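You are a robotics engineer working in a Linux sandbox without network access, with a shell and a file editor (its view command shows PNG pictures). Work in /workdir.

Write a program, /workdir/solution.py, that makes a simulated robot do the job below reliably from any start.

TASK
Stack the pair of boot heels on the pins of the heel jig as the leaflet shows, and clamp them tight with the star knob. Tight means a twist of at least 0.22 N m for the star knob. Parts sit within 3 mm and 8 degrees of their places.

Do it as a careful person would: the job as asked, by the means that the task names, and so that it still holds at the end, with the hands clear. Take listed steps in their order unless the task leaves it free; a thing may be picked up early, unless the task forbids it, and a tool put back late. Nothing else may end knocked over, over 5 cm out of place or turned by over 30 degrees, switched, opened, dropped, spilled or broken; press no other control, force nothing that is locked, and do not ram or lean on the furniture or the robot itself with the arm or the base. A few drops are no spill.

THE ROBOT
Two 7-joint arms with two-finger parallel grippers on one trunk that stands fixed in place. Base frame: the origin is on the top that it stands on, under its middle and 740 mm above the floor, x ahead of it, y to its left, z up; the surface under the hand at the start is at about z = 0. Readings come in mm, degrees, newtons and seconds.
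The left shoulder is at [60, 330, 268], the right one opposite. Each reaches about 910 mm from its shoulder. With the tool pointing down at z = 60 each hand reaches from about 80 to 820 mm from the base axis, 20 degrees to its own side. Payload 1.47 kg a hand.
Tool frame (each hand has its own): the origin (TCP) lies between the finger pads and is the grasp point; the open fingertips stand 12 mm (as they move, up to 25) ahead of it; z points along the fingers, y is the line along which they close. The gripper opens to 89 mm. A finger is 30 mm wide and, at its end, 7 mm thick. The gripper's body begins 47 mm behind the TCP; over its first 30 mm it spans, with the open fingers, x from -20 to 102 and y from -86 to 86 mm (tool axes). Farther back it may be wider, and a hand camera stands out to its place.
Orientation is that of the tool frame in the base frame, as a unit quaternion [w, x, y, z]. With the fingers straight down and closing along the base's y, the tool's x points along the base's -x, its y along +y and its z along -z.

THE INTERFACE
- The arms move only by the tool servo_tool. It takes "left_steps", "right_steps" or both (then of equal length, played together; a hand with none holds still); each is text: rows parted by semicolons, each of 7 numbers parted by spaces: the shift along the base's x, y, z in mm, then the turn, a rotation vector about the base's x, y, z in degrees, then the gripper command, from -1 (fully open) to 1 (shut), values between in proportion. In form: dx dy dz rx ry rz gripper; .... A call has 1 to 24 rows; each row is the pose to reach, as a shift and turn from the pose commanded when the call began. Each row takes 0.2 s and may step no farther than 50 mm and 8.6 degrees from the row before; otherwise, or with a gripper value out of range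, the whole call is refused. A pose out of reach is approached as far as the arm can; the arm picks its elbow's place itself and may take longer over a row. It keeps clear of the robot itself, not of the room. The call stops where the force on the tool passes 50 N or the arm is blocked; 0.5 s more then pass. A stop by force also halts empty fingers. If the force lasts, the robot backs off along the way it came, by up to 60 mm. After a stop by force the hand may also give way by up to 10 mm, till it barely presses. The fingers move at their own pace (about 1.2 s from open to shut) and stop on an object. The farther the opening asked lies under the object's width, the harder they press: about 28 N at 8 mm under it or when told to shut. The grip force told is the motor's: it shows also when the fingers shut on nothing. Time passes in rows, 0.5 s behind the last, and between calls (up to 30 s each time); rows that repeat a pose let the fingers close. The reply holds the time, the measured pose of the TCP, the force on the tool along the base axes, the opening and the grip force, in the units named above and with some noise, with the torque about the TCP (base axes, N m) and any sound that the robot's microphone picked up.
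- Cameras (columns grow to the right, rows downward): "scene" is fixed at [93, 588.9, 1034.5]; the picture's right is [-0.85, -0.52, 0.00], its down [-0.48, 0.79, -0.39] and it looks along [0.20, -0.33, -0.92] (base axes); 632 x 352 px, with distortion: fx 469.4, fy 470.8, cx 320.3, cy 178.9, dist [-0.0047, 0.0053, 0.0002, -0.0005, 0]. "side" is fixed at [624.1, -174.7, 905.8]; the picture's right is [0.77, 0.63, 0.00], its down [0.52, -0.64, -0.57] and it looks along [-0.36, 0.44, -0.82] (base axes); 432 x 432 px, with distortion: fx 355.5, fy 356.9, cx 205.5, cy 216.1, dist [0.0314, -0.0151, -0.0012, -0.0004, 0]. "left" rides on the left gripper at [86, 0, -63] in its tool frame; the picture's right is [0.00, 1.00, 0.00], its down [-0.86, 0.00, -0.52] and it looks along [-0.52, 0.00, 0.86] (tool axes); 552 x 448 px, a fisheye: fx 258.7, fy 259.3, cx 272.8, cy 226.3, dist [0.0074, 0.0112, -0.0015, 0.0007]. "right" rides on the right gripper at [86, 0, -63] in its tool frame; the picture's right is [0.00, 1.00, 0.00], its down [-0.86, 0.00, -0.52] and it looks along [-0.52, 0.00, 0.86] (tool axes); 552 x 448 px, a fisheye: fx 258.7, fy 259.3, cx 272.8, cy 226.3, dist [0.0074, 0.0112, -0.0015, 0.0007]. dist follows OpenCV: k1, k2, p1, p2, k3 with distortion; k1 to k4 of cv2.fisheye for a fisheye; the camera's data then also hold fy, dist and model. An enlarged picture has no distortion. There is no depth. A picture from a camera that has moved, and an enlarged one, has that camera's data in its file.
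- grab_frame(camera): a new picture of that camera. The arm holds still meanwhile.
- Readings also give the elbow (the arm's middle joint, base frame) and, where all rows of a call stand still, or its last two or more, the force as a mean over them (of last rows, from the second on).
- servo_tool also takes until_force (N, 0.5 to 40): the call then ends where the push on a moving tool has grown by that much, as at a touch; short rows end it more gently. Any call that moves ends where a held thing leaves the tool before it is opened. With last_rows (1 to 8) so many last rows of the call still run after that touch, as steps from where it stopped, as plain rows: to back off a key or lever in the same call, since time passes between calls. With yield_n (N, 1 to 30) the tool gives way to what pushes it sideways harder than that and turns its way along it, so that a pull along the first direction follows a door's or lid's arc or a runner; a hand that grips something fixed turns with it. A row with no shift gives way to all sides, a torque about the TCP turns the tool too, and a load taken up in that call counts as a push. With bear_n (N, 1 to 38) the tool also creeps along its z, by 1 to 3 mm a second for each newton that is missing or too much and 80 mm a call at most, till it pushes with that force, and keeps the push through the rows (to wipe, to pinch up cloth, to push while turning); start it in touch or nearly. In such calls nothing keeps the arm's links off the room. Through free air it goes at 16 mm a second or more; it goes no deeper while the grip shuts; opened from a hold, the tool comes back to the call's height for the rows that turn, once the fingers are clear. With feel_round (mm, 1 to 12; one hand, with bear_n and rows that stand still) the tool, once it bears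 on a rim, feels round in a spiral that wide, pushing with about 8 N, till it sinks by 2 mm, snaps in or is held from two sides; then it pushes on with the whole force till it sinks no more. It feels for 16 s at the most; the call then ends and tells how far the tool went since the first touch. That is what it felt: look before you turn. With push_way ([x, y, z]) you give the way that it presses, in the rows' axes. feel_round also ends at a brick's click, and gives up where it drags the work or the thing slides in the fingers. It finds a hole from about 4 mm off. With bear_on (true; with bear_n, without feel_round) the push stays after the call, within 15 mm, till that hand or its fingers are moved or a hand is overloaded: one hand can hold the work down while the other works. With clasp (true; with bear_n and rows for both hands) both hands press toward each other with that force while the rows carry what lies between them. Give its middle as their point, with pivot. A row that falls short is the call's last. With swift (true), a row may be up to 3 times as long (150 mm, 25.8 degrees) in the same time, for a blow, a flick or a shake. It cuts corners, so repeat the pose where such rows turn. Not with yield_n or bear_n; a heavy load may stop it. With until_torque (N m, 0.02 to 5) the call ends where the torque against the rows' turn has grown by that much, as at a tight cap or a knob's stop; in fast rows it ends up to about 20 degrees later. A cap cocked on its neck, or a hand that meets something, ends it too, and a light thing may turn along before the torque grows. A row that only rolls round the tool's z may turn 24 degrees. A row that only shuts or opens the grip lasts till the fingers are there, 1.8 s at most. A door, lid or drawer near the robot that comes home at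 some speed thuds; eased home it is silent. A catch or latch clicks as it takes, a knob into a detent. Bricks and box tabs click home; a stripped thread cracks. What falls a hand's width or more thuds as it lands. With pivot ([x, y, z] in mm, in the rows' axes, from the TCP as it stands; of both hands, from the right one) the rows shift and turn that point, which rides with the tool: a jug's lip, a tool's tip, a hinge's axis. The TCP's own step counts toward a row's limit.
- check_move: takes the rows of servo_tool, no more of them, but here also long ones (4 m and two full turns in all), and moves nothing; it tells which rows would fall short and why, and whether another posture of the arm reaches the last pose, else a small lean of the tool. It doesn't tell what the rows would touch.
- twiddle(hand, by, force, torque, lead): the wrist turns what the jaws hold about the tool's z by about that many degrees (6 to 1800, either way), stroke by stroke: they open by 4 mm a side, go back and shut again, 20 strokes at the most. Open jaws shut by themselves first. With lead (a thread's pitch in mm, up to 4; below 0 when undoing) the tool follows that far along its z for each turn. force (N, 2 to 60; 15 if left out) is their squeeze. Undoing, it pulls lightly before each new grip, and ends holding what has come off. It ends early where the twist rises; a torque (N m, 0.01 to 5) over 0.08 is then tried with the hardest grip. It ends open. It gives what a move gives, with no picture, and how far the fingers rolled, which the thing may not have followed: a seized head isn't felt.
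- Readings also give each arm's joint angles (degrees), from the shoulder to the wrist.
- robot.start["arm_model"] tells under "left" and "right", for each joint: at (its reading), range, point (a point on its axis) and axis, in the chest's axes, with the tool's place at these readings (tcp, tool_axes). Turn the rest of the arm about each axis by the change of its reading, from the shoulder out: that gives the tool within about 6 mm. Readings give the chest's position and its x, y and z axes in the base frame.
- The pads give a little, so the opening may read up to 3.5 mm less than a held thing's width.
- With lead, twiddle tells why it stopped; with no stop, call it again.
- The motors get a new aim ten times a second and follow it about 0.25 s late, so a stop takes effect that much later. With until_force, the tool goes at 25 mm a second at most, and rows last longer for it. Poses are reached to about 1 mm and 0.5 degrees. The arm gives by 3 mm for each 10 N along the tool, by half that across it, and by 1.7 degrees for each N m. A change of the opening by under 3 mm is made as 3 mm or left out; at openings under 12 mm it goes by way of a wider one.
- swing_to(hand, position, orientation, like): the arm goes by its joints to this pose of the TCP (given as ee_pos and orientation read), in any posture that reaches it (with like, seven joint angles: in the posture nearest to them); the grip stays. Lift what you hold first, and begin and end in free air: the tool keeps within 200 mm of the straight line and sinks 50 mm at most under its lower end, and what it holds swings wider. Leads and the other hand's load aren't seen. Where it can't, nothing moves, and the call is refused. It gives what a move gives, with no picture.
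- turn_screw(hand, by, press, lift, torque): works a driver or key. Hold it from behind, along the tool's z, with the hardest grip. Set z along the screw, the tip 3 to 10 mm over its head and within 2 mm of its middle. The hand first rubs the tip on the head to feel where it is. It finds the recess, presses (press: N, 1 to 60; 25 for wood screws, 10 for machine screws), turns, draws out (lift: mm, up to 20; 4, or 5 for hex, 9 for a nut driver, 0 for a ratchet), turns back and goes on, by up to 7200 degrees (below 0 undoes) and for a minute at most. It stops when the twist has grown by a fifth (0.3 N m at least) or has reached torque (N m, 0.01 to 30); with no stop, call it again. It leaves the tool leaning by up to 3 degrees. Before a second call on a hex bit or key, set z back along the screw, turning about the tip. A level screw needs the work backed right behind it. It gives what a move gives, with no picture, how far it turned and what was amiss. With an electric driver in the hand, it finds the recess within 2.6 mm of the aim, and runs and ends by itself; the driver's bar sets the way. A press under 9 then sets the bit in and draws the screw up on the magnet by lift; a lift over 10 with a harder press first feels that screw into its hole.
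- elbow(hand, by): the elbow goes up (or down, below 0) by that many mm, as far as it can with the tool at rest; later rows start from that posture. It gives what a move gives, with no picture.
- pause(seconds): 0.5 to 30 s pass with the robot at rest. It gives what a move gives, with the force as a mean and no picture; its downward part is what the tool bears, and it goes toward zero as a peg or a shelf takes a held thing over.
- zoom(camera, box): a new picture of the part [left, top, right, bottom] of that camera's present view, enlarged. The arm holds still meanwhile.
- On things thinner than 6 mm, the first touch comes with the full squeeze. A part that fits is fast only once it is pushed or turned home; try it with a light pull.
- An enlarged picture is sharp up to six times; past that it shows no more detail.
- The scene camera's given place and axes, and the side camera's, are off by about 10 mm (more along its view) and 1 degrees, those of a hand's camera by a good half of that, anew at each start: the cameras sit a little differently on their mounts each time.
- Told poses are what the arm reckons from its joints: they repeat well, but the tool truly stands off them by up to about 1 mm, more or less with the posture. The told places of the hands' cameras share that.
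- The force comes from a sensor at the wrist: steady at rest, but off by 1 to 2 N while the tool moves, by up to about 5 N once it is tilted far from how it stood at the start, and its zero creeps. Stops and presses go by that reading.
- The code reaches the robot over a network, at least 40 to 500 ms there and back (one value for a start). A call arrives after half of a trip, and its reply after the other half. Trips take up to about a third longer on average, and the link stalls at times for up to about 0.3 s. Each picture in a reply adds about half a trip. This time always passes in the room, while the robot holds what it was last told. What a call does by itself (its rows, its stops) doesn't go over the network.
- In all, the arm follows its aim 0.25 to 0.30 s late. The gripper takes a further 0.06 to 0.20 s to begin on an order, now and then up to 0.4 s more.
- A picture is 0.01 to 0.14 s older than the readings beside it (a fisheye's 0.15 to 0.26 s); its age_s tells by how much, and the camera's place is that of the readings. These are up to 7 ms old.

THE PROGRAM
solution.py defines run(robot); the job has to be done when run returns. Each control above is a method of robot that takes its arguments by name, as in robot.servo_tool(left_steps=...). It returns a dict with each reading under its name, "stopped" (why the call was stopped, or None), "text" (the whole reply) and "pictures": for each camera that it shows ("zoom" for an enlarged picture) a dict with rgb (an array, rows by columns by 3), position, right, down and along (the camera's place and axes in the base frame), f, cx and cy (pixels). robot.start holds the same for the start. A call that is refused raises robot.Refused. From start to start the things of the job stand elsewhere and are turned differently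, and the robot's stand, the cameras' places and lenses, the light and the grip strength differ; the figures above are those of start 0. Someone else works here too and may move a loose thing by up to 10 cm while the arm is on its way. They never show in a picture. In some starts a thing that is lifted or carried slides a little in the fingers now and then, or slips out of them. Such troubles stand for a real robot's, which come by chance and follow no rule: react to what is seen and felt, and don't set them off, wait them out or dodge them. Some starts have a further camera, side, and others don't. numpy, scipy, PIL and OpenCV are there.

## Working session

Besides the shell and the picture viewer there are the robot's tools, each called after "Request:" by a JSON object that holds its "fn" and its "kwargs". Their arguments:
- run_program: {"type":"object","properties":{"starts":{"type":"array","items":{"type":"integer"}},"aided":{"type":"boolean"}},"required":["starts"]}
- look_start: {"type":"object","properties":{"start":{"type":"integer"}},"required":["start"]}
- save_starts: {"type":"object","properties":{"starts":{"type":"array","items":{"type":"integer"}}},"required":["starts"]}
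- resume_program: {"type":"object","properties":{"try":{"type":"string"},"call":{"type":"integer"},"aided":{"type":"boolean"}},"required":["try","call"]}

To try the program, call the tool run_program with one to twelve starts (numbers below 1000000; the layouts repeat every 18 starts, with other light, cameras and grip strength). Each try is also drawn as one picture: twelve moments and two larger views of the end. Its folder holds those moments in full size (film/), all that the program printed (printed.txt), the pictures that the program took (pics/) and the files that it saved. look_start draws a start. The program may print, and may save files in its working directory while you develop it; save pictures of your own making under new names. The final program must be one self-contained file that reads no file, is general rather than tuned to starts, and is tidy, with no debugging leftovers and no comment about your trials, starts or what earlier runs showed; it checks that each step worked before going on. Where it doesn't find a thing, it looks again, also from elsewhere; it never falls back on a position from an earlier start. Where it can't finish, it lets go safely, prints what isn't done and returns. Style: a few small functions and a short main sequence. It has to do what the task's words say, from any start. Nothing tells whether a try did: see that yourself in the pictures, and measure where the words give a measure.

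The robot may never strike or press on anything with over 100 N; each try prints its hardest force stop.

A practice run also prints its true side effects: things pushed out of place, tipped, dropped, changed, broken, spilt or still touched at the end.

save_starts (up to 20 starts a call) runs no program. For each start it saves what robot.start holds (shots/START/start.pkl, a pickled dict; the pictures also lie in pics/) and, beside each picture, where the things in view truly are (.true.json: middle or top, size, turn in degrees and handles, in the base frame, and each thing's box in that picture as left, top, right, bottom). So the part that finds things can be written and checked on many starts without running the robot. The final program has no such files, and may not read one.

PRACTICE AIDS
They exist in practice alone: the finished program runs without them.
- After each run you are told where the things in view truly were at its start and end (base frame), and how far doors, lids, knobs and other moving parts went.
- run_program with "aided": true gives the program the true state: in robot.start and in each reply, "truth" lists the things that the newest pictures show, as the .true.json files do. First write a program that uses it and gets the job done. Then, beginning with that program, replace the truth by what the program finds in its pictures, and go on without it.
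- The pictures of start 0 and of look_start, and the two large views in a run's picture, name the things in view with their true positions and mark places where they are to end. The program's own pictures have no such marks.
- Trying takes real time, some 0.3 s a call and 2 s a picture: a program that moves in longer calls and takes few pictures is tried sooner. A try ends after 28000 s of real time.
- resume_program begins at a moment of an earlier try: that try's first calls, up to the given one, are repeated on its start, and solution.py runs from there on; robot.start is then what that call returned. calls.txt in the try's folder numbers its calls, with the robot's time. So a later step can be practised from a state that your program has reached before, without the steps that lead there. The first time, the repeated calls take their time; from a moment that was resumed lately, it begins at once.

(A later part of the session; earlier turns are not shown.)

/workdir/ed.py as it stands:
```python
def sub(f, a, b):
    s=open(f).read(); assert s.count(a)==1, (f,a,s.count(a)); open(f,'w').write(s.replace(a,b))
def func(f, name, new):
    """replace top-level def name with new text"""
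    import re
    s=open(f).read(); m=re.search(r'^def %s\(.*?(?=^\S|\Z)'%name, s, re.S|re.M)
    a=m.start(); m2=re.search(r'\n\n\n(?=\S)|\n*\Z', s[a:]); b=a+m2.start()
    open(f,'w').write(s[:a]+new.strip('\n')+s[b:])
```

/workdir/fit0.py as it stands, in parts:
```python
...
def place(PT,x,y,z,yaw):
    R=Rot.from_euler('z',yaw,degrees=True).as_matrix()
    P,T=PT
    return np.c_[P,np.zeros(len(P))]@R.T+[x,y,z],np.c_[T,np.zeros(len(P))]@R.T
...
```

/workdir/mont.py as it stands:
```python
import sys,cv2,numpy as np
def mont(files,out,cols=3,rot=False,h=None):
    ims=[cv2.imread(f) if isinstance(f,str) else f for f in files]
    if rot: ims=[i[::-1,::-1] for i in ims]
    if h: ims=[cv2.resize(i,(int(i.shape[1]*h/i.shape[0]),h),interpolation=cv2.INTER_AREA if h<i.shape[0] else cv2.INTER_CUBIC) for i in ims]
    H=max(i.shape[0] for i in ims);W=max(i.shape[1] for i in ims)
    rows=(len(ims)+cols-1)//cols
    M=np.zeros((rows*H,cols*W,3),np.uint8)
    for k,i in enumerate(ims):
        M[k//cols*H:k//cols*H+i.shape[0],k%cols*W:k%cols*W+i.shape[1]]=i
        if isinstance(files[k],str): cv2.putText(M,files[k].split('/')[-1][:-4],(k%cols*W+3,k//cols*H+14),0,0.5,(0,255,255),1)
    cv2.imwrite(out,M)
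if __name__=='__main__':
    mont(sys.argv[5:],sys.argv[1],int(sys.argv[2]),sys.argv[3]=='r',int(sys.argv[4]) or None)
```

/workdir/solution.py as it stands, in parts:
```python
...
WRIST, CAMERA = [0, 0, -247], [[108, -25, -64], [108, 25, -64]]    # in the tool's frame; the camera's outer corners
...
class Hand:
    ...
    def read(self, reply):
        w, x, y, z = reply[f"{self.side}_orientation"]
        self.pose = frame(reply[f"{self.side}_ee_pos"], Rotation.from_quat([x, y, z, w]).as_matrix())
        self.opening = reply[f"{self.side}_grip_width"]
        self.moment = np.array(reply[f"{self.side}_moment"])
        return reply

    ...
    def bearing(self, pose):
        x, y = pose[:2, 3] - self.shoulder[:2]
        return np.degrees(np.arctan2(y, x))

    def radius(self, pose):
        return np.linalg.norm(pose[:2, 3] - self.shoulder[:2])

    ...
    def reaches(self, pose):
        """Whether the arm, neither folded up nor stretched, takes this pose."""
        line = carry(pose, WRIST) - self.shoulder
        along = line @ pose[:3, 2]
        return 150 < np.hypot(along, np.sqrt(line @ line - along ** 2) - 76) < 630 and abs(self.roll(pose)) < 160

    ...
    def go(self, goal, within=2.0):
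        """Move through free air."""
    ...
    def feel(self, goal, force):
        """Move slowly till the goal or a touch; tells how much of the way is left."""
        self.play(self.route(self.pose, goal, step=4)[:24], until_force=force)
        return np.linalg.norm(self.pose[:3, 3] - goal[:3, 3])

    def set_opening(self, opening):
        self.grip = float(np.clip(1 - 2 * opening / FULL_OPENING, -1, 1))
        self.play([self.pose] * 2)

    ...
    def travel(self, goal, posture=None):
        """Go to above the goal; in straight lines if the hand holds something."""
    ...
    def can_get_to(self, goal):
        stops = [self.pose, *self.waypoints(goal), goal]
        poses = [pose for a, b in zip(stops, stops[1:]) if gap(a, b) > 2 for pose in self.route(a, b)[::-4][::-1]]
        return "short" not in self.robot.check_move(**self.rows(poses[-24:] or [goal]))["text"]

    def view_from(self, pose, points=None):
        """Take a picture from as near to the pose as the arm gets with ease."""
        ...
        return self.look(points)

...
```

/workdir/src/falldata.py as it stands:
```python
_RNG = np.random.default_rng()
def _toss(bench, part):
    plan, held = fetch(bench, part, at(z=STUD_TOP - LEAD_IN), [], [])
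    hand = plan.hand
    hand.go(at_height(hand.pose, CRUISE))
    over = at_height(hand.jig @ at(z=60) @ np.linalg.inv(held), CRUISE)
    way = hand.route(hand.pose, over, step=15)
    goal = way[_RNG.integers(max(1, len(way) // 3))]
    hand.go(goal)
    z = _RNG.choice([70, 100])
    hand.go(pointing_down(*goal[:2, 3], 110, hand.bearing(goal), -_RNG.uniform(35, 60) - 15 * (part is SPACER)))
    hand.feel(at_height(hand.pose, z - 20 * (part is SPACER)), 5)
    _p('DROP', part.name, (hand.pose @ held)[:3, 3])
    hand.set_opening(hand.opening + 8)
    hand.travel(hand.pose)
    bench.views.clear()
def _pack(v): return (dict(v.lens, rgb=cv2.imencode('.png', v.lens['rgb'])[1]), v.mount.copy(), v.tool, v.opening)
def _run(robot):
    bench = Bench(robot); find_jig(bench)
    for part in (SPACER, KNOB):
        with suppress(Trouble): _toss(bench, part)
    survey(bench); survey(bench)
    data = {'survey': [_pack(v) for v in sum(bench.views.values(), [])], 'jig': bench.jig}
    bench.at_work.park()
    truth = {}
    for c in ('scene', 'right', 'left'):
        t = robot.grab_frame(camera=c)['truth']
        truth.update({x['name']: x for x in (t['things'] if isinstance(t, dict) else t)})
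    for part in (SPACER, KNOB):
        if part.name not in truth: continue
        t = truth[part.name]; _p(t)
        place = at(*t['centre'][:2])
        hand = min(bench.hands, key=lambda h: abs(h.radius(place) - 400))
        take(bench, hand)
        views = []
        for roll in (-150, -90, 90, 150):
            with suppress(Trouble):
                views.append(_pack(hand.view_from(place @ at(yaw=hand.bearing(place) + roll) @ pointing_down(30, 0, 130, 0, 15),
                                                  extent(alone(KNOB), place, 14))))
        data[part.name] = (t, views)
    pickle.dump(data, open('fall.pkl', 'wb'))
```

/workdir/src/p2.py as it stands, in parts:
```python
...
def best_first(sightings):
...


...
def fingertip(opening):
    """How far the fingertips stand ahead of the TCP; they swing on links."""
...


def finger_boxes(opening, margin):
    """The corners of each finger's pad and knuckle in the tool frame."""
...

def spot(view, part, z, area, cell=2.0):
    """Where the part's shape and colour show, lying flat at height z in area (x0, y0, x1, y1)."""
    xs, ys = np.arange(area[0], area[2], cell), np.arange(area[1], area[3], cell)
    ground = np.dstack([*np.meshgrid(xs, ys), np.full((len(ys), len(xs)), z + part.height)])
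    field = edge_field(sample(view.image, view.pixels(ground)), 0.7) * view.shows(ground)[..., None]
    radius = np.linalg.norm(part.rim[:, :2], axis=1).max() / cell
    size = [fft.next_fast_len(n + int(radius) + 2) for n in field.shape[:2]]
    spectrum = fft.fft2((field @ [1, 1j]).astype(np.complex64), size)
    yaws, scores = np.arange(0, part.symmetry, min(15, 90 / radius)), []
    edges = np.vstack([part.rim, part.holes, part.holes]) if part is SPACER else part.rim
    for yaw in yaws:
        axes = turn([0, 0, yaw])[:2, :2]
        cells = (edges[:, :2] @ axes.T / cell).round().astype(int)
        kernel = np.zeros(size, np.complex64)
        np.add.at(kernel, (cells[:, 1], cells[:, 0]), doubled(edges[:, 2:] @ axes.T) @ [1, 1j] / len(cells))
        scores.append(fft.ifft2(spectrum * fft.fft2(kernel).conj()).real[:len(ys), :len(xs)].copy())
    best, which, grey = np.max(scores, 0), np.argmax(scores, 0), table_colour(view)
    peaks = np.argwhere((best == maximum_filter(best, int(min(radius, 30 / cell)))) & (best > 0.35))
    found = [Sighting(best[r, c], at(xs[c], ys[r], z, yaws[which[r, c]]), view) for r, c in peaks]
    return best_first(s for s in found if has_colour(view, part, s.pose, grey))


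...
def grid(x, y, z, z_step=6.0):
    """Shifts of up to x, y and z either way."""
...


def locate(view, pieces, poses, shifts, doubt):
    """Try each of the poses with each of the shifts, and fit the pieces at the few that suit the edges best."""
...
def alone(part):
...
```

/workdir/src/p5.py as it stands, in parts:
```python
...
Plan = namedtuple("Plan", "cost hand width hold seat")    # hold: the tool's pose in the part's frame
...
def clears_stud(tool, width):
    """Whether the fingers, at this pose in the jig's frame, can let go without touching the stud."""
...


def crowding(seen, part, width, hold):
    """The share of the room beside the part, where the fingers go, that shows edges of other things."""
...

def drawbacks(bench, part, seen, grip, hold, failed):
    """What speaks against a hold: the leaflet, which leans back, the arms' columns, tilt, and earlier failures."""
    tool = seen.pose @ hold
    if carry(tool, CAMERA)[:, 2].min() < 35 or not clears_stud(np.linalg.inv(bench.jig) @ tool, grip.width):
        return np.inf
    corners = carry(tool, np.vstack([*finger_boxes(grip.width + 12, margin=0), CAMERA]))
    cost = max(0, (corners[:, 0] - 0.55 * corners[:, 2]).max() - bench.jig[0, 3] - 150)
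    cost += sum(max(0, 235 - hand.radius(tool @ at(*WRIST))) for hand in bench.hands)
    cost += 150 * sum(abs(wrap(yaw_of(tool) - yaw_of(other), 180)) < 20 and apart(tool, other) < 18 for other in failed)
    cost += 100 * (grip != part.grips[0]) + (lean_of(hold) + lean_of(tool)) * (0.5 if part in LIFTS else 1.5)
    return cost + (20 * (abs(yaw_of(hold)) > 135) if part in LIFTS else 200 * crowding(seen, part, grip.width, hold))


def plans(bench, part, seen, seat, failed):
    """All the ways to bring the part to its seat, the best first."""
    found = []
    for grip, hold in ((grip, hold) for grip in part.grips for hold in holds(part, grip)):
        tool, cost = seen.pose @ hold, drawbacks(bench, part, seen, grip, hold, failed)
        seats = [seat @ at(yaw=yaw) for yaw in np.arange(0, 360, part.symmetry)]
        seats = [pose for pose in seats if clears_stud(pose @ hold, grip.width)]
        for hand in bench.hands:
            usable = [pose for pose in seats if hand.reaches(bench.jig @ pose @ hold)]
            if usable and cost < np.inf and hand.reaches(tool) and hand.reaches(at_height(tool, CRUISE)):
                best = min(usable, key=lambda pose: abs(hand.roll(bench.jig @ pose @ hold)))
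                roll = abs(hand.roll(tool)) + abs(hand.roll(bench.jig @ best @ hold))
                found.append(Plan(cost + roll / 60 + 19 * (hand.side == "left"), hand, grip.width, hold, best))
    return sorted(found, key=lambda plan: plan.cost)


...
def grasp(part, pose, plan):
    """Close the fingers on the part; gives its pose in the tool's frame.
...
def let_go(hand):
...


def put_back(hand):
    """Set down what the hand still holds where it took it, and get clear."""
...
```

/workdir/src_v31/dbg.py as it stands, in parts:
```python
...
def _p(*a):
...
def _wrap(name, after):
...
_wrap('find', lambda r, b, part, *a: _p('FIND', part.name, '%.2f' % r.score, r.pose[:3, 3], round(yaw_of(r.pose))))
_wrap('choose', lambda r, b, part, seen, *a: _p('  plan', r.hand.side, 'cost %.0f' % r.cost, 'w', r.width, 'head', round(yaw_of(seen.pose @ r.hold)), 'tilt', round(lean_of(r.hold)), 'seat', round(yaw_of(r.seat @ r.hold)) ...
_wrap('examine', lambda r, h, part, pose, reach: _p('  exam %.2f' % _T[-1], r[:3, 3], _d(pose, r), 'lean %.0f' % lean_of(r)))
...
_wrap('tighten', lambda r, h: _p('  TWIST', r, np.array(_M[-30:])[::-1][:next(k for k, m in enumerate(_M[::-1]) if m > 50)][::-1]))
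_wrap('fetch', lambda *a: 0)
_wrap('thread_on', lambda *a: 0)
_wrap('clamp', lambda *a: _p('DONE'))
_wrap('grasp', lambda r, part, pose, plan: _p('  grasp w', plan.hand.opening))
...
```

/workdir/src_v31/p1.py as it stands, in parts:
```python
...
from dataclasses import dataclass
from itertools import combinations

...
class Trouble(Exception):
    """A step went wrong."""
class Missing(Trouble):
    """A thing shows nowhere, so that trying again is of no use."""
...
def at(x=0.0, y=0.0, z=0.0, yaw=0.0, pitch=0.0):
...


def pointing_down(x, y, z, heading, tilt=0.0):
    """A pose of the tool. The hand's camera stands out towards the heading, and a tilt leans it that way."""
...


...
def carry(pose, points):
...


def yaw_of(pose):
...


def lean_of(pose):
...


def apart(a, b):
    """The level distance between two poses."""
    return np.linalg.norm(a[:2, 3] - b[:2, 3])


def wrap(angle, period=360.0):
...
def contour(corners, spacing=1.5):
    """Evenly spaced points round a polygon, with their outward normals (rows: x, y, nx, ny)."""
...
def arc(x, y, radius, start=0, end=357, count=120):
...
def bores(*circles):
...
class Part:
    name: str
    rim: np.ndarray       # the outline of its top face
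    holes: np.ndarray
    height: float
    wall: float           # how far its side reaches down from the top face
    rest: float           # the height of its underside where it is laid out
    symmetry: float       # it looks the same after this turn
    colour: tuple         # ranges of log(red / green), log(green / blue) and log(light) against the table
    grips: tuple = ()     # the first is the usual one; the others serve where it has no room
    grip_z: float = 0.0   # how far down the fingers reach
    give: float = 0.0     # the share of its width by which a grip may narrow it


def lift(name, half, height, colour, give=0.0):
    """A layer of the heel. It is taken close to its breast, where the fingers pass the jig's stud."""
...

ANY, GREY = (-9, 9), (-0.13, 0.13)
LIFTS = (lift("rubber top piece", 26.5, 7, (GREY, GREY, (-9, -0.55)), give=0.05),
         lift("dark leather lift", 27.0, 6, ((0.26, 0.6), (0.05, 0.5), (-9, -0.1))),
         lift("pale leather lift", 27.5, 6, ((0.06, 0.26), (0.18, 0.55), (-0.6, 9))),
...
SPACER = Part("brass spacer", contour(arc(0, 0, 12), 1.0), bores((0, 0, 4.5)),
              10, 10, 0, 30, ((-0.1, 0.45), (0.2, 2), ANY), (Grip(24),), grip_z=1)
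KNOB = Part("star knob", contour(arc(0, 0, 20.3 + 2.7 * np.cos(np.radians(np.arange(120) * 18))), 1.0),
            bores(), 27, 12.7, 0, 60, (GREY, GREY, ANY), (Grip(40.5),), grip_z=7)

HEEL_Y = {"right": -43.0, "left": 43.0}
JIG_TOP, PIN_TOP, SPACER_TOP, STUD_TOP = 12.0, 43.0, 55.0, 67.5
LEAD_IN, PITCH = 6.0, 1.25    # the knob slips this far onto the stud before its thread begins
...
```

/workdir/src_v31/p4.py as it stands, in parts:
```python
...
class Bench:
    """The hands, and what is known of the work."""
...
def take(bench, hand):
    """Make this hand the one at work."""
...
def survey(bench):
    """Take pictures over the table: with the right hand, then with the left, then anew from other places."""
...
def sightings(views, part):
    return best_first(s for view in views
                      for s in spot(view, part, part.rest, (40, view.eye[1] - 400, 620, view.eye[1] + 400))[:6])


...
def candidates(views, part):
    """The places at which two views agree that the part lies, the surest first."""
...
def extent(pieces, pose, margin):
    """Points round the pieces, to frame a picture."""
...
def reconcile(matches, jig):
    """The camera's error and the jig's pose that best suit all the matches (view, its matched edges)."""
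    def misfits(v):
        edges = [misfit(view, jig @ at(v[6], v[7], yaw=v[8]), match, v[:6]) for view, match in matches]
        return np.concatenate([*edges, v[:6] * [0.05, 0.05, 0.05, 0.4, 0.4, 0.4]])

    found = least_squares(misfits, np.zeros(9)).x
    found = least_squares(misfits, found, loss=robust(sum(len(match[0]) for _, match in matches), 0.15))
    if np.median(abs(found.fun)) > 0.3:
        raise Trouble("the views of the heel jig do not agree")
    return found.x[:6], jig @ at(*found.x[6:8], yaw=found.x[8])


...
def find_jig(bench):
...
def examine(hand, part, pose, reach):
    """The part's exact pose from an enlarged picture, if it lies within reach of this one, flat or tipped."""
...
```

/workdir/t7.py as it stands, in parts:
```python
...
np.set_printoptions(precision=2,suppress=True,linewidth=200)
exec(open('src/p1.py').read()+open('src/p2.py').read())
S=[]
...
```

```bash
cd /workdir && python - <<'E'
from ed import sub, func
sub('src/p1.py','from itertools import combinations','from itertools import combinations, product')
sub('src/p1.py','''    give: float = 0.0     # the share of its width by which a grip may narrow it
''','''    give: float = 0.0     # the share of its width by which a grip may narrow it
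    grain: float = 2.0    # how finely the table is searched for it
''')
sub('src/p1.py','''
HEEL_Y = {''','''
HUB = Part("star knob's hub", contour(arc(0, 0, 10), 1.0), bores((0, 0, 4)), 14.3, 14.3, 0, 30, KNOB.colour)

# For parts that may land otherwise than flat: their rough look from any side, and the leans at which they rest.
FALLS = {KNOB: (Part("dark lump", contour(arc(0, 0, 19)), bores(), 15, 0, 0, 15, DARK, grain=4), (54, 90, 180)),
         SPACER: (Part("brass lump", contour(arc(0, 0, 10)), bores(), 12, 0, 0, 15, SPACER.colour), (90,))}

HEEL_Y = {''')
sub('src/p1.py','''ANY, GREY = (-9, 9), (-0.13, 0.13)
LIFTS = (lift("rubber top piece", 26.5, 7, (GREY, GREY, (-9, -0.55)), give=0.05),''','''ANY, GREY = (-9, 9), (-0.13, 0.13)
DARK = (GREY, GREY, (-9, -0.55))
LIFTS = (lift("rubber top piece", 26.5, 7, DARK, give=0.05),''')
sub('src/p2.py','def spot(view, part, z, area, cell=2.0):','def spot(view, part, area):')
sub('src/p2.py','''    """Where the part's shape and colour show, lying flat at height z in area (x0, y0, x1, y1)."""
''','''    """Where the part's shape and colour show, lying flat in area (x0, y0, x1, y1)."""
    z, cell = part.rest, part.grain
''')
sub('src/p4.py','spot(view, part, part.rest, (40','spot(view, part, (40')
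func('src/p4.py','find','''
def fallen_pose(bench, part, place):
    """The best sighting of the part on its side or its back at this place, from close views on four sides."""
    hand = min(bench.hands, key=lambda hand: abs(hand.radius(place) - 400))
    take(bench, hand)
    x, y, found = min(place[0, 3], bench.jig[0, 3] + 150), place[1, 3], []
    for roll in (-150, -90, 90, 150):
        viewpoint = at(x, y, yaw=hand.bearing(place) + roll) @ pointing_down(30, 0, 130, 0, 15)
        view = hand.view_from(viewpoint, extent(alone(KNOB), place, 14))
        for lean in FALLS[part][1]:
            pieces = alone(part) + alone(HUB) * (part is KNOB and lean >= 90)
            poses = [place @ at(z=13, yaw=way, pitch=lean) @ at(z=-0.55 * part.height, yaw=30)
                     for way in range(0, 360, 12)]
            with suppress(Trouble):
                found.append(locate(view, pieces, poses, grid(12, 12, 12), (4, 4, 4, 6, 6, 6)))
    return best_first(s for s in found if s.score > 0.78 and has_fallen(s.pose))[:1]


def find(bench, part, seat, rejected):
    """The part's likeliest place. A heel's layers come from the board on that heel's side."""
    taken = [bench.jig @ pose for other, pose in bench.placed if other is part]
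    for attempt in range(7):
        if attempt or not bench.views:
            survey(bench)
        views, sure = sum(bench.views.values(), []), attempt < 2
        for seen in candidates(views, part):
            own_side = (seen.pose[1, 3] - bench.jig[1, 3]) * seat[1, 3] >= 0 or seen.pose[2, 3] != part.rest
            if (seen.score > (0.72 if sure else 0.5) and (own_side or not sure)
                    and all(apart(seen.pose, pose) > 15 for pose in taken + rejected)):
                return seen
        for lump in candidates(views, FALLS[part][0])[:4] if part in FALLS and attempt % 2 else []:
            for seen in fallen_poses(bench, part, lump.pose):
                return seen
    raise Missing(f"the {part.name} was not found")
'''.replace('def fallen_pose(','def fallen_poses(').replace('The best sighting of the part on its side or its back at this place, from close views on four sides.','Sightings of the part on its side or its back at this place, from close views on four sides.').replace('has_fallen(s.pose))[:1]','has_fallen(s.pose))'))
sub('src/p1.py','''def apart(a, b):''','''def has_fallen(pose):
    return pose[2, 2] < 0.75


def apart(a, b):''')
func('src/p5.py','drawbacks','''
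def hazards(bench, tool, width, failed):
    """What speaks against a pose of the tool: the stud, the leaflet, which leans back, the columns, past failures."""
    if carry(tool, CAMERA)[:, 2].min() < 35 or not clears_stud(np.linalg.inv(bench.jig) @ tool, width):
        return np.inf
    corners = carry(tool, np.vstack([*finger_boxes(width + 12, margin=0), CAMERA, WRIST]))
    cost = max(0, (corners[:, 0] - 0.55 * corners[:, 2]).max() - bench.jig[0, 3] - 150)
    cost += sum(max(0, 235 - hand.radius(tool @ at(*WRIST))) for hand in bench.hands)
    return cost + 150 * sum(abs(wrap(yaw_of(tool) - yaw_of(bad), 180)) < 20 and apart(tool, bad) < 18 for bad in failed)


def drawbacks(bench, part, seen, grip, hold, failed):
    """What speaks against a hold: hazards, tilt, and things that lie close by."""
    tool = seen.pose @ hold
    cost = hazards(bench, tool, grip.width, failed)
    cost += 100 * (grip != part.grips[0]) + (lean_of(hold) + lean_of(tool)) * (0.5 if part in LIFTS else 1.5)
    return cost + (20 * (abs(yaw_of(hold)) > 135) if part in LIFTS else 200 * crowding(seen, part, grip.width, hold))
''')
sub('src/p5.py','''    return sorted(found, key=lambda plan: plan.cost)
''','''    return found
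''')
sub('src/p5.py','''"""All the ways to bring the part to its seat, the best first."""''','''"""All the ways to bring the part to its seat."""''')
func('src/p5.py','choose','''
def turning_plans(bench, part, pose, failed):
    """All the ways to turn a fallen part towards upright and set it down where it lies."""
    x, y, z = carry(pose, [0, 0, part.height - part.wall / 2])
    lean, width, found = np.degrees(np.arccos(pose[2, 2])), np.ptp(part.rim[:, 0]), []
    ways, tilts = [np.degrees(np.arctan2(pose[1, 2], pose[0, 2]))], (0, -20)
    if lean > 135:    # on its back it can be tipped over any two of its lobes
        ways, tilts = yaw_of(pose) + np.arange(30, 390, 60), (26,)
    for hand, way, tilt, heading in product(bench.hands, ways, tilts, range(0, 360, 45)):
        low = max(z - 8, 1 + 15 * abs(np.sin(np.radians(tilt))))
        taking = pointing_down(x, y, low, way, tilt) @ at(z=-fingertip(width))
        putting = pointing_down(x, y, 8, heading, max(-54, tilt - lean)) @ at(z=-fingertip(width))
        cost = sum(hazards(bench, tool, width, failed) + abs(hand.roll(tool)) / 20 for tool in (taking, putting))
        if cost < np.inf and all(hand.reaches(at(z=up) @ tool) for tool in (taking, putting) for up in (0, 90)):
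            hold = np.linalg.inv(pose) @ taking
            found.append(Plan(cost + abs(tilt), hand, width, hold, np.linalg.inv(hold @ np.linalg.inv(putting) @ bench.jig)))
    return found


def choose(bench, part, pose, options):
    """The best of the plans that the arm can follow; its hand is then at work, open and above the part."""
    for plan in sorted(options, key=lambda plan: plan.cost):
        take(bench, plan.hand)
        if plan.hand.can_get_to(pose @ plan.hold):
            plan.hand.travel(pose @ plan.hold)
            plan.hand.set_opening(plan.width + 12)
            return plan
    raise Trouble(f"the {part.name} is out of reach")
''')
func('src/p5.py','fetch','''
def turn_up(bench, part, pose, failed):
    """Take a fallen part, turn it towards upright as far as the hand can lean, and set it down again."""
    plan = choose(bench, part, pose, turning_plans(bench, part, pose, failed))
    hand, putting = plan.hand, bench.jig @ plan.seat @ plan.hold
    if hand.feel(pose @ plan.hold, force=5) > 5:
        failed.append(pose @ plan.hold)
        raise Trouble(f"something is in the way beside the {part.name}")
    hand.set_opening(0)
    hand.source = hand.pose
    hand.travel(putting)
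    hand.feel(putting, force=4)
    let_go(hand)


def fetch(bench, part, seat, rejected, failed):
    """Find the part and take it. Places and grips that prove bad are added to rejected and failed."""
    seen = find(bench, part, seat, rejected)
    if has_fallen(seen.pose):
        turn_up(bench, part, seen.pose, failed)
        rejected.clear()
        raise Trouble(f"the {part.name} had fallen over")
    rejected.append(seen.pose)
    for reach in (12, 6):    # a part that turns out to lie tipped needs a second plan
        plan = choose(bench, part, seen.pose, plans(bench, part, seen, seat, failed))
        seen = seen._replace(pose=examine(plan.hand, part, seen.pose, reach))
        if lean_of(seen.pose) < 1:
            break
    rejected.pop()
    failed.append(seen.pose @ plan.hold)
    held = grasp(part, seen.pose, plan)
    failed.pop()
    return plan, held
''')
sub('src/dbg.py',"lambda r, b, part, seen, *a: _p('  plan', r.hand.side, 'cost %.0f' % r.cost, 'w', r.width, 'head', round(yaw_of(seen.pose @ r.hold))","lambda r, b, part, pose, *a: _p('  plan', r.hand.side, 'cost %.0f' % r.cost, 'w', r.width, 'head', round(yaw_of(pose @ r.hold))")
sub('src/dbg.py',"_wrap('fetch', lambda *a: 0)","""_wrap('fetch', lambda *a: 0)
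_wrap('turn_up', lambda r, b, *a: _p('  TURNED'))
_wrap('fallen_poses', lambda r, b, part, place: _p('  FALLEN?', place[:3, 3], [('%.2f L%.0f w%.0f' % (s.score, np.degrees(np.arccos(s.pose[2, 2])), np.degrees(np.arctan2(s.pose[1, 2], s.pose[0, 2])))) for s in r[:4]]))""")
s=open('src/falldata.py').read()
s=s[:s.index('def _pack')].replace("def _toss(bench, part):\n    plan, held = fetch(bench, part, at(z=STUD_TOP - LEAD_IN), [], [])\n","""def _get(bench, part):
    rejected, failed = [], []
    for _ in range(7):
        try:
            return fetch(bench, part, at(z=STUD_TOP - LEAD_IN), rejected, failed)
        except Missing: raise
        except Trouble as t:
            _p('again', t); put_back(bench.at_work); bench.views.clear()
    raise Trouble('gave up')
def _toss(bench, part):
    plan, held = _get(bench, part); _p('GOT', part.name)
""").replace("    hand.go(goal)\n","    hand.travel(goal)\n").replace("    hand.go(pointing_down(*goal[:2, 3], 110, hand.bearing(goal), -_RNG.uniform(35, 60) - 15 * (part is SPACER)))\n","    with suppress(Trouble): hand.go(pointing_down(*goal[:2, 3], 110, hand.bearing(goal) + _RNG.uniform(-70, 70), -_RNG.uniform(20, 55) - 20 * (part is SPACER)))\n")
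s+='''def _run(robot):
    bench = Bench(robot); find_jig(bench)
    for part in (KNOB,) * 4 + (SPACER,) * 3:
        try: _toss(bench, part)
        except Trouble as t:
            _p('FAILED', t); put_back(bench.at_work); bench.views.clear()
'''
s=s.replace("    for part in (KNOB,) * 4 + (SPACER,) * 3:\n","    lost = []\n    for part in (KNOB,) * 4 + (SPACER,) * 3:\n        if part in lost: continue\n").replace("_p('FAILED', t);","_p('FAILED', t); lost.append(part);")
open('src/fall.py','w').write(s)
E
sh mk.sh; awk 'length > 120 {print FNR": "$0}' solution.py; sh mk.sh dbg fall; python - <<'E'
import sys; sys.path.insert(0,'/workdir')
import os; os.chdir('/tmp')
import solution as S
print('ok')
E
```

```text
817:             found.append(Plan(cost + abs(tilt), hand, width, hold, np.linalg.inv(hold @ np.linalg.inv(putting) @ bench.jig)))
ok
```

Request:
{"fn": "run_program", "kwargs": {"starts": [3,5]}}

```text
start 3: the program ran to its end; ended at 1465 s after 795 calls; force stops 0; side effects: none; picture: runs/034_start3/film.png
truly, at the start (base frame, mm): rubber top piece middle [340.0, 322.0, 25.0], turned -71.0 degrees; rubber top piece middle [196.0, -300.0, 25.0], turned -89.0 degrees; dark leather lift middle [289.0, 203.0, 24.0], turned -65.0 degrees; dark leather lift middle [200.0, -208.0, 24.0], turned -92.0 degrees; pale leather lift middle [254.0, 288.0, 24.0], turned -68.0 degrees; pale leather lift middle [288.0, -304.0, 24.0], turned -92.0 degrees; fibre seat lift middle [374.0, 237.0, 24.0], turned -68.0 degrees; fibre seat lift middle [291.0, -212.0, 24.0], turned -95.0 degrees; press plate middle [421.0, 41.0, 18.0], turned -86.0 degrees; brass spacer middle [434.0, -108.0, 5.0], turned 105.0 degrees; star knob middle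 [386.0, -171.0, 14.0], turned 179.0 degrees; heel leaflet middle [581.0, 39.0, 133.0], turned -88.0 degrees; wooden block middle [421.0, 41.0, 7.0], turned -86.0 degrees; lift board middle [314.0, 262.0, 11.0], turned -68.0 degrees
truly, at the end (base frame, mm): rubber top piece middle [340.0, 322.0, 25.0], turned -71.0 degrees; rubber top piece middle [195.0, -299.0, 25.0], turned -87.0 degrees; dark leather lift middle [289.0, 203.0, 24.0], turned -65.0 degrees; dark leather lift middle [196.0, -207.0, 24.0], turned -90.0 degrees; pale leather lift middle [254.0, 288.0, 24.0], turned -68.0 degrees; pale leather lift middle [287.0, -299.0, 24.0], turned -90.0 degrees; fibre seat lift middle [374.0, 237.0, 24.0], turned -68.0 degrees; fibre seat lift middle [289.0, -231.0, 37.0], turned -171.0 degrees; press plate middle [433.0, 47.0, 13.0], turned -101.0 degrees; brass spacer middle [498.0, -36.0, 12.0], turned 46.0 degrees; star knob middle [400.0, -195.0, 20.0], turned 156.0 degrees; wooden block middle [401.0, 46.0, 7.0], turned -100.0 degrees; heel leaflet middle [601.0, 52.0, 133.0], turned -87.0 degrees; lift board middle [241.0, -253.0, 11.0], turned -90.0 degrees; lift board middle [314.0, 262.0, 11.0], turned -68.0 degrees; die spring middle [421.0, -402.0, 31.0], turned 90.0 degrees

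start 5: the program ran to its end; ended at 1209 s after 615 calls; force stops 0; side effects: none; picture: runs/034_start5/film.png
truly, at the start (base frame, mm): rubber top piece middle [303.0, 350.0, 25.0], turned -90.0 degrees; rubber top piece middle [173.0, -207.0, 25.0], turned -82.0 degrees; dark leather lift middle [217.0, 252.0, 24.0], turned -84.0 degrees; dark leather lift middle [164.0, -116.0, 24.0], turned -85.0 degrees; pale leather lift middle [211.0, 344.0, 24.0], turned -87.0 degrees; pale leather lift middle [264.0, -200.0, 24.0], turned -85.0 degrees; fibre seat lift middle [308.0, 258.0, 24.0], turned -87.0 degrees; fibre seat lift middle [256.0, -108.0, 24.0], turned -88.0 degrees; press plate middle [427.0, 119.0, 18.0], turned -112.0 degrees; brass spacer middle [507.0, -156.0, 5.0], turned -145.0 degrees; star knob middle [357.0, -55.0, 14.0], turned 123.0 degrees; wooden block middle [427.0, 119.0, 7.0], turned -112.0 degrees; heel leaflet middle [619.0, 105.0, 133.0], turned -91.0 degrees; lift board middle [259.0, 301.0, 11.0], turned -87.0 degrees; lift board middle [214.0, -158.0, 11.0], turned -85.0 degrees; die spring middle [421.0, -302.0, 31.0], turned 90.0 degrees
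truly, at the end (base frame, mm): rubber top piece middle [303.0, 350.0, 25.0], turned -90.0 degrees; rubber top piece middle [173.0, -211.0, 25.0], turned -82.0 degrees; dark leather lift middle [217.0, 252.0, 24.0], turned -84.0 degrees; dark leather lift middle [164.0, -110.0, 24.0], turned -81.0 degrees; pale leather lift middle [211.0, 344.0, 24.0], turned -87.0 degrees; pale leather lift middle [264.0, -202.0, 24.0], turned -85.0 degrees; fibre seat lift middle [308.0, 258.0, 24.0], turned -87.0 degrees; fibre seat lift middle [252.0, -109.0, 24.0], turned -90.0 degrees; press plate middle [427.0, 119.0, 18.0], turned -112.0 degrees; brass spacer middle [406.0, -11.0, 5.0], turned 120.0 degrees; star knob middle [159.0, -26.0, 16.0], turned -18.0 degrees; wooden block middle [427.0, 119.0, 7.0], turned -112.0 degrees; lift board middle [214.0, -161.0, 11.0], turned -85.0 degrees; heel leaflet middle [619.0, 105.0, 133.0], turned -91.0 degrees; die spring middle [421.0, -302.0, 31.0], turned 90.0 degrees; nylon collar middle [365.0, -302.0, 14.0], turned 90.0 degrees
```

```bash
cd /workdir && cat > fl.sh <<'E'
for d in runs/$1; do echo "== $d"; grep -vE 'survey|exam |  grasp|!! fetch|cal |FALLEN.*\[\]$|!! (find|choose|turn_up)' $d/dbg.txt | sed 's/  */ /g; s/stopped: stopped in/stop/; s/; the commanded.*//; s/; the rest.*//' | cut -c1-${2:-125}; done
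E
sh fl.sh 034_start3 | head -120
```

```text
== runs/034_start3
 26 48 FIND star knob 0.85 [ 384. -172.54 0. ] 0
 29 55 plan right cost 5 w 40.5 head 0 tilt 0 seat 60
 33 62 feel left [-0.12 -0.38 -0.09] F [ 0.2 0.2 -0.1]
 37 67 feel left [ 0.63 0.14 -0.23] F [-0.1 0. 0.1]
 39 69 GOT star knob
 43 78 feel left [0.3 0.2 0.9] F [ 0.6 -0.7 -0.5]
 43 78 DROP star knob [ 361.25 -102.25 74.15]
 88 158 FALLEN? [ 372. -194.74 0. ] ['0.89 L180 w-136', '0.89 L180 w35', '0.88 L180 w-54', '0.86 L180 w112']
 88 158 FIND star knob 0.89 [ 371.89 -189.35 27.02] 72
 91 167 plan right cost 31 w 45.90303074892045 head 42 tilt 26 seat 90
 92 172 feel left [-0.03 0.3 1. ] F [0. 0.2 0.3]
 95 177 stop row 7 (right hand): the held thing left the tool
 95 177 heard thud
 95 177 again the right arm stop row 7 (right hand): the held thing left the tool
125 236 FALLEN? [ 367.56 -183.57 -13.2 ] ['0.92 L180 w-34', '0.91 L180 w38', '0.89 L180 w137', '0.87 L180 w-116']
125 236 FIND star knob 0.92 [ 367. -183.96 26.71] 148
129 248 plan left cost 30 w 45.90303074892045 head -122 tilt 26 seat -45
130 254 stop row 23 (left hand): the force on the tool changed by as much as was asked
130 254 feel left [ 0.35 -0.04 5.7 ] F [-0.1 -0.2 0.8]
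130 254 again something is in the way beside the star knob
162 317 FALLEN? [ 368. -186.13 0. ] ['0.91 L180 w-37', '0.89 L180 w-100', '0.88 L180 w34', '0.88 L180 w106']
162 317 FIND star knob 0.91 [ 366.74 -183.82 26.45] 88
165 326 plan right cost 31 w 45.90303074892045 head 58 tilt 26 seat 90
166 331 feel left [-1.02 0.7 -0.1 ] F [ 0.1 -0.1 0.6]
170 344 stop row 22 (right hand): the force on the tool changed by as much as was asked
170 344 feel left [-0. 0.28 14.49] F [ 1. -1.4 -0.2]
172 346 TURNED
172 346 again the star knob had fallen over
202 407 FALLEN? [ 368. -188.66 0. ] ['0.85 L90 w91', '0.81 L90 w91']
202 407 FIND star knob 0.85 [ 367. -204.59 19.45] -179
205 414 plan right cost 7 w 45.90303074892045 head 91 tilt 90 seat 90
206 419 feel left [-0.24 -0.16 -0.23] F [ 0.4 -0.4 0.3]
210 430 stop row 24 (right hand): the force on the tool changed by as much as was asked
210 430 feel left [-0.34 0.05 9.59] F [ 0.7 -2. 0.8]
212 433 TURNED
212 433 again the star knob had fallen over
224 454 FIND star knob 0.80 [ 366. -179.83 0. ] 0
227 460 plan right cost 1 w 40.5 head 0 tilt 0 seat 60
229 461 !! examine the star knob is not where it was seen
229 461 again the star knob is not where it was seen
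259 521 FALLEN? [ 368. -184.34 0. ] ['0.89 L54 w90', '0.87 L54 w91']
259 521 FIND star knob 0.89 [ 365.28 -200.61 7.99] 135
262 527 plan right cost 7 w 45.90303074892045 head 90 tilt 54 seat 90
263 532 feel left [ 0.35 -0.07 -0.42] F [ 0.4 -0.4 0.1]
267 543 stop row 24 (right hand): the force on the tool changed by as much as was asked
267 543 feel left [0.65 0.34 8.19] F [ 1.1 -1.5 0.1]
269 546 TURNED
269 546 again the star knob had fallen over
281 569 FIND star knob 0.89 [ 364. -191.93 0. ] 0
284 575 plan right cost 3 w 40.5 head 0 tilt 0 seat 60
288 581 feel left [0.13 0.22 0.19] F [ 0.2 -0.3 0. ]
295 590 feel left [0.08 0.39 0.88] F [ 0.2 -0.2 -0.1]
297 592 GOT star knob
301 601 feel left [0.1 0. 1. ] F [ 0.2 0.5 -0.5]
301 601 DROP star knob [ 372.92 -145.7 50.6 ]
331 656 FALLEN? [ 380. -122.74 0. ] ['0.95 L55 w-24', '0.81 L53 w-24']
331 656 FIND star knob 0.95 [ 365.02 -128.76 8.39] 21
335 666 plan left cost 2 w 45.90303074892045 head -24 tilt 55 seat -45
336 670 feel left [ 0.12 -0.36 0.47] F [-0.5 0.5 -0.8]
340 682 stop row 24 (left hand): the force on the tool changed by as much as was asked
340 682 feel left [ 0.36 0.1 13.49] F [-1.3 0.4 -0.1]
342 685 TURNED
342 685 again the star knob had fallen over
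355 709 FIND star knob 0.87 [ 376. -129.33 0. ] 47
358 716 plan right cost 8 w 40.5 head 47 tilt 0 seat 60
362 722 feel left [ 0.31 -0.19 0.05] F [ 0.2 -0.4 -0.1]
366 727 stop row 9 (right hand): the force on the tool changed by as much as was asked
366 727 feel left [ 0.34 -0.49 4.6 ] F [ 0.1 -0.6 0. ]
368 730 GOT star knob
372 738 feel left [-0.2 0.2 0.2] F [ 0.6 -1.1 -1. ]
372 738 DROP star knob [373.63 -89.99 75.19]
384 758 FIND star knob 0.80 [ 346. -218.23 0. ] 23
387 765 plan right cost 18 w 40.5 head 83 tilt 0 seat 60
391 771 feel left [-0.49 -0.06 0.79] F [ 0.4 -0.2 0.3]
398 779 stop row 5 (right hand): the force on the tool changed by as much as was asked
398 779 feel left [-0.38 -0.13 21.13] F [-0.5 -0.4 1.2]
398 779 !! grasp something is in the way beside the star knob
398 779 again something is in the way beside the star knob
411 800 FIND star knob 0.79 [ 346. -217.63 0. ] 23
414 807 plan right cost 34 w 40.5 head -37 tilt 0 seat 60
418 814 feel left [-0.6 0.01 0.04] F [ 0.3 -0.2 0. ]
424 821 stop row 9 (right hand): the force on the tool changed by as much as was asked
424 821 feel left [0.58 0.41 3.27] F [-0.3 -0.1 0.9]
426 824 GOT star knob
430 834 feel left [0.6 0.2 1. ] F [ 0.7 -0.7 -0.7]
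430 834 DROP star knob [ 350.77 -183.62 44.15]
486 932 stopped: stopped (left hand): the arm was blocked (forearm on something outside)
486 932 !! fallen_poses the left arm stopped: stopped (left hand): the arm was blocked (forearm on something outside)
486 932 again the left arm stopped: stopped (left hand): the arm was blocked (forearm on something outside)
543 1034 stopped: stopped (left hand): the arm was blocked (forearm on something outside)
543 1034 !! fallen_poses the left arm stopped: stopped (left hand): the arm was blocked (forearm on something outside)
543 1034 again the left arm stopped: stopped (left hand): the arm was blocked (forearm on something outside)
556 1056 FIND brass spacer 0.90 [ 434. -107.34 0. ] 0
562 1066 plan right cost 7 w 24 head 60 tilt 0 seat 60
566 1073 feel left [-0.26 -0.19 -0.93] F [ 0.2 -0.1 -0.3]
570 1078 stop row 6 (right hand): the force on the tool changed by as much as was asked
570 1078 feel left [-0.05 0.33 1.47] F [-0.1 -0.5 0.1]
572 1080 GOT brass spacer
578 1091 feel left [0.2 0. 0.3] F [ 0.5 -0.7 -1.5]
578 1091 DROP brass spacer [441.14 -79.74 70. ]
659 1228 FIND brass spacer 0.61 [ 313.49 -401.75 39.72] 0
662 1234 plan right cost 35 w 24 head -60 tilt 0 seat 60
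664 1236 !! examine the brass spacer is not where it was seen
664 1236 again the brass spacer is not where it was seen
676 1256 FIND brass spacer 0.91 [ 416. -101.13 0. ] 0
679 1264 plan right cost 1 w 24 head 60 tilt 0 seat 60
682 1270 feel left [-0.01 -0.44 -0.18] F [-0.1 0.2 -0.6]
689 1278 stop row 6 (right hand): the force on the tool changed by as much as was asked
689 1278 feel left [0.24 0.35 1.55] F [-0.2 -0.1 0.5]
691 1280 GOT brass spacer
695 1291 feel left [ 0.4 -0.2 0.5] F [ 0. 0.7 -1.3]
695 1291 DROP brass spacer [430.63 -92.42 39.08]
743 1369 FALLEN? [448. -46.03 0. ] ['0.98 L90 w144', '0.96 L90 w-35']
743 1369 FIND brass spacer 0.98 [451.54 -49.3 11.6 ] -125
747 1374 plan right cost 12 w 23.981812110684494 head 144 tilt 90 seat 45
748 1379 stop row 23 (right hand): the force on the tool changed by as much as was asked
748 1379 feel left [ 0.63 -0. 4.77] F [-0.1 0.4 0.7]
754 1395 stop row 24 (right hand): the force on the tool changed by as much as was asked
754 1395 feel left [0.21 0.08 3.92] F [-0.1 -0.7 -0.4]
```

```bash
cd /workdir && sh fl.sh 034_start3 | tail -n +121 | grep -v "stop row" | head -24; grep -E "FALLEN.*\[\]$" runs/034_start*/dbg.txt | sed 's/  */ /g' | cut -d: -f2 | cut -c1-40 | tr '\n' ';' | cut -c1-1500; echo; sh fl.sh 034_start5 110 | grep -vE "stop row|feel left \[ ?-?0|again the .* had" | head -70
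```

```text
756 1398 TURNED
756 1398 again the brass spacer had fallen over
769 1421 FIND brass spacer 0.84 [444. -47.23 0. ] 0
775 1431 plan right cost 29 w 24 head 120 tilt 0 seat 60
778 1437 feel left [-0.12 0.47 0.32] F [ 0. 0.4 -0.5]
785 1445 feel left [ 0.13 -0.06 1.42] F [-0.7 0.2 2. ]
787 1447 GOT brass spacer
793 1462 feel left [-0.7 0.3 -0.9] F [-0.3 0.7 -1.2]
793 1462 DROP brass spacer [435.41 -41.46 31.6 ]
795 1464 END max left elbow 420.0
460 885 FALLEN? [ 314.23 -401.59 43.35] ;472 905 FALLEN? [ 314.23 -488.9 43.31] [;485 926 FALLEN? [388. 290.97 0. ] [];517 986 FALLEN? [ 313.39 -402.08 42.97] ;529 1006 FALLEN? [ 315.14 -489.5 42.93] ;541 1027 FALLEN? [ 288. -380.53 0. ] [];611 1148 FALLEN? [ 314.1 -401.83 41.69] ;623 1167 FALLEN? [ 314.1 -489.64 41.62] ;635 1187 FALLEN? [ 288. -379.64 0. ] [];648 1208 FALLEN? [386. 290.47 0. ] [];725 1342 FALLEN? [ 314.17 -401.49 43.31];127 252 FALLEN? [288. 348.65 0. ] [];254 533 FALLEN? [296.48 350.92 16.31] [];545 1080 FALLEN? [ 260.71 -345.32 21.77];557 1102 FALLEN? [ 313.28 -300.62 43.14];569 1124 FALLEN? [ 313.1 -389.35 39.79] ;581 1146 FALLEN? [ 260.72 -433.21 21.84];

== runs/034_start5
 26 52 FIND star knob 0.88 [356. -54.51 0. ] 0
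 29 59 plan right cost 2 w 40.5 head 0 tilt 0 seat 60
 38 74 GOT star knob
 42 81 DROP star knob [363.28 -4.3 76.72]
 89 168 FALLEN? [316. -42.62 0. ] ['0.89 L180 w41', '0.89 L180 w66', '0.84 L180 w140', '0.83 L180 w89']
 89 168 FIND star knob 0.89 [311.83 -44.32 26.62] 22
 93 180 plan left cost 27 w 45.90303074892045 head -68 tilt 26 seat -45
 94 186 again something is in the way beside the star knob
140 289 FALLEN? [312.9 -44.01 -13.69] ['0.88 L180 w56', '0.87 L180 w58', '0.84 L180 w111', '0.83 L180 w87']
140 289 FIND star knob 0.88 [311.93 -44.43 26.62] 82
143 298 plan right cost 28 w 45.90303074892045 head 52 tilt 26 seat 90
150 320 TURNED
182 387 FALLEN? [312. -59.48 0. ] ['0.96 L54 w91', '0.89 L54 w90']
182 387 FIND star knob 0.96 [310.94 -75.05 7.45] 135
185 395 plan right cost 4 w 45.90303074892045 head 91 tilt 54 seat 90
192 415 TURNED
204 439 FIND star knob 0.82 [310. -63.6 0. ] 0
207 447 plan right cost 11 w 40.5 head 60 tilt 0 seat 60
219 465 GOT star knob
223 472 DROP star knob [310.72 -6.85 69.7 ]
255 533 refused swing_to it found no way there; nothing moved
266 556 refused swing_to it found no way there; nothing moved
270 563 !! fallen_poses the left arm fell short
270 563 again the left arm fell short
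283 587 FIND star knob 0.74 [224. -49.7 0. ] 23
287 593 plan right cost 10 w 40.5 head -37 tilt 0 seat 60
292 601 plan right cost 47 w 40.5 head 26 tilt 0 seat 60
305 622 GOT star knob
309 630 DROP star knob [277.36 10.53 40.19]
340 690 FALLEN? [228. -2. 0.] ['0.83 L180 w-36', '0.82 L180 w131', '0.81 L180 w-20', '0.79 L180 w47']
340 690 FIND star knob 0.83 [226.23 -7.93 26.43] -34
343 699 plan left cost 29 w 45.90303074892045 head -64 tilt 26 seat 0
355 722 feel left [ 1.21 -0.12 94.89] F [ 0.1 -0.2 -0.6]
356 724 TURNED
388 789 FALLEN? [168. -45.57 0. ] ['0.95 L55 w170', '0.84 L55 w173']
388 789 FIND star knob 0.95 [174.75 -56.74 8.58] -143
393 801 plan right cost 8 w 45.90303074892045 head 170 tilt 55 seat 135
400 822 TURNED
412 846 FIND star knob 0.75 [162. -56.5 0. ] 47
415 852 plan right cost 7 w 40.5 head -13 tilt 0 seat 60
423 865 GOT star knob
428 876 DROP star knob [174.8 -8.77 61.11]
440 899 FIND brass spacer 0.87 [ 506. -156. 0.] 0
449 913 plan right cost 80 w 24 head -60 tilt 0 seat 60
462 932 GOT brass spacer
469 948 DROP brass spacer [ 506.26 -121.14 69.68]
484 977 FIND brass spacer 0.91 [ 490. -154.32 0. ] 0
493 991 plan right cost 64 w 24 head -60 tilt 0 seat 60
504 1008 GOT brass spacer
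510 1020 DROP brass spacer [461.4 -87.53 68.54]
591 1166 FIND brass spacer 0.86 [428. -72.3 0. ] 0
595 1175 plan right cost 1 w 24 head 60 tilt 0 seat 60
608 1194 GOT brass spacer
613 1206 DROP brass spacer [408.16 -28.41 32.47]
615 1209 END max left elbow 422.9
```

```bash
cd /workdir && grep -A8 "^343" runs/034_start5/dbg.txt | cut -c1-170; sed -n 484,488p runs/034_start3/calls.txt | tr '\n' ';'; ls runs/034_start3/film | tr '\n' ' '; python mont.py v/a.png 4 n 200 runs/034_start3/film/*.png
```

```text
343   699   plan left cost 29 w 45.90303074892045 head -64 tilt 26 seat 0
344   704   feel left [ 0.25  0.67 -0.6 ] F [ 0.2 -0.3 -0.4]
355   722   feel left [ 1.21 -0.12 94.89] F [ 0.1 -0.2 -0.6]
356   724   TURNED
356   724   !! fetch the star knob had fallen over
356   724 again the star knob had fallen over
369   749 survey ['right']
376   762 survey ['right', 'left']
388   789   FALLEN? [168.   -45.57   0.  ] ['0.95 L55 w170', '0.84 L55 w173']
484 926.1 s pause;485 926.2 s zoom;486 931.5 s swing_to;487 933.6 s pause;488 934.9 s servo_tool;00_0s.png 01_54s.png 02_92s.png 03_151s.png 04_221s.png 05_350s.png 06_484s.png 07_714s.png 08_836s.png 09_1034s.png 10_1208s.png 11_1465s.png 
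```

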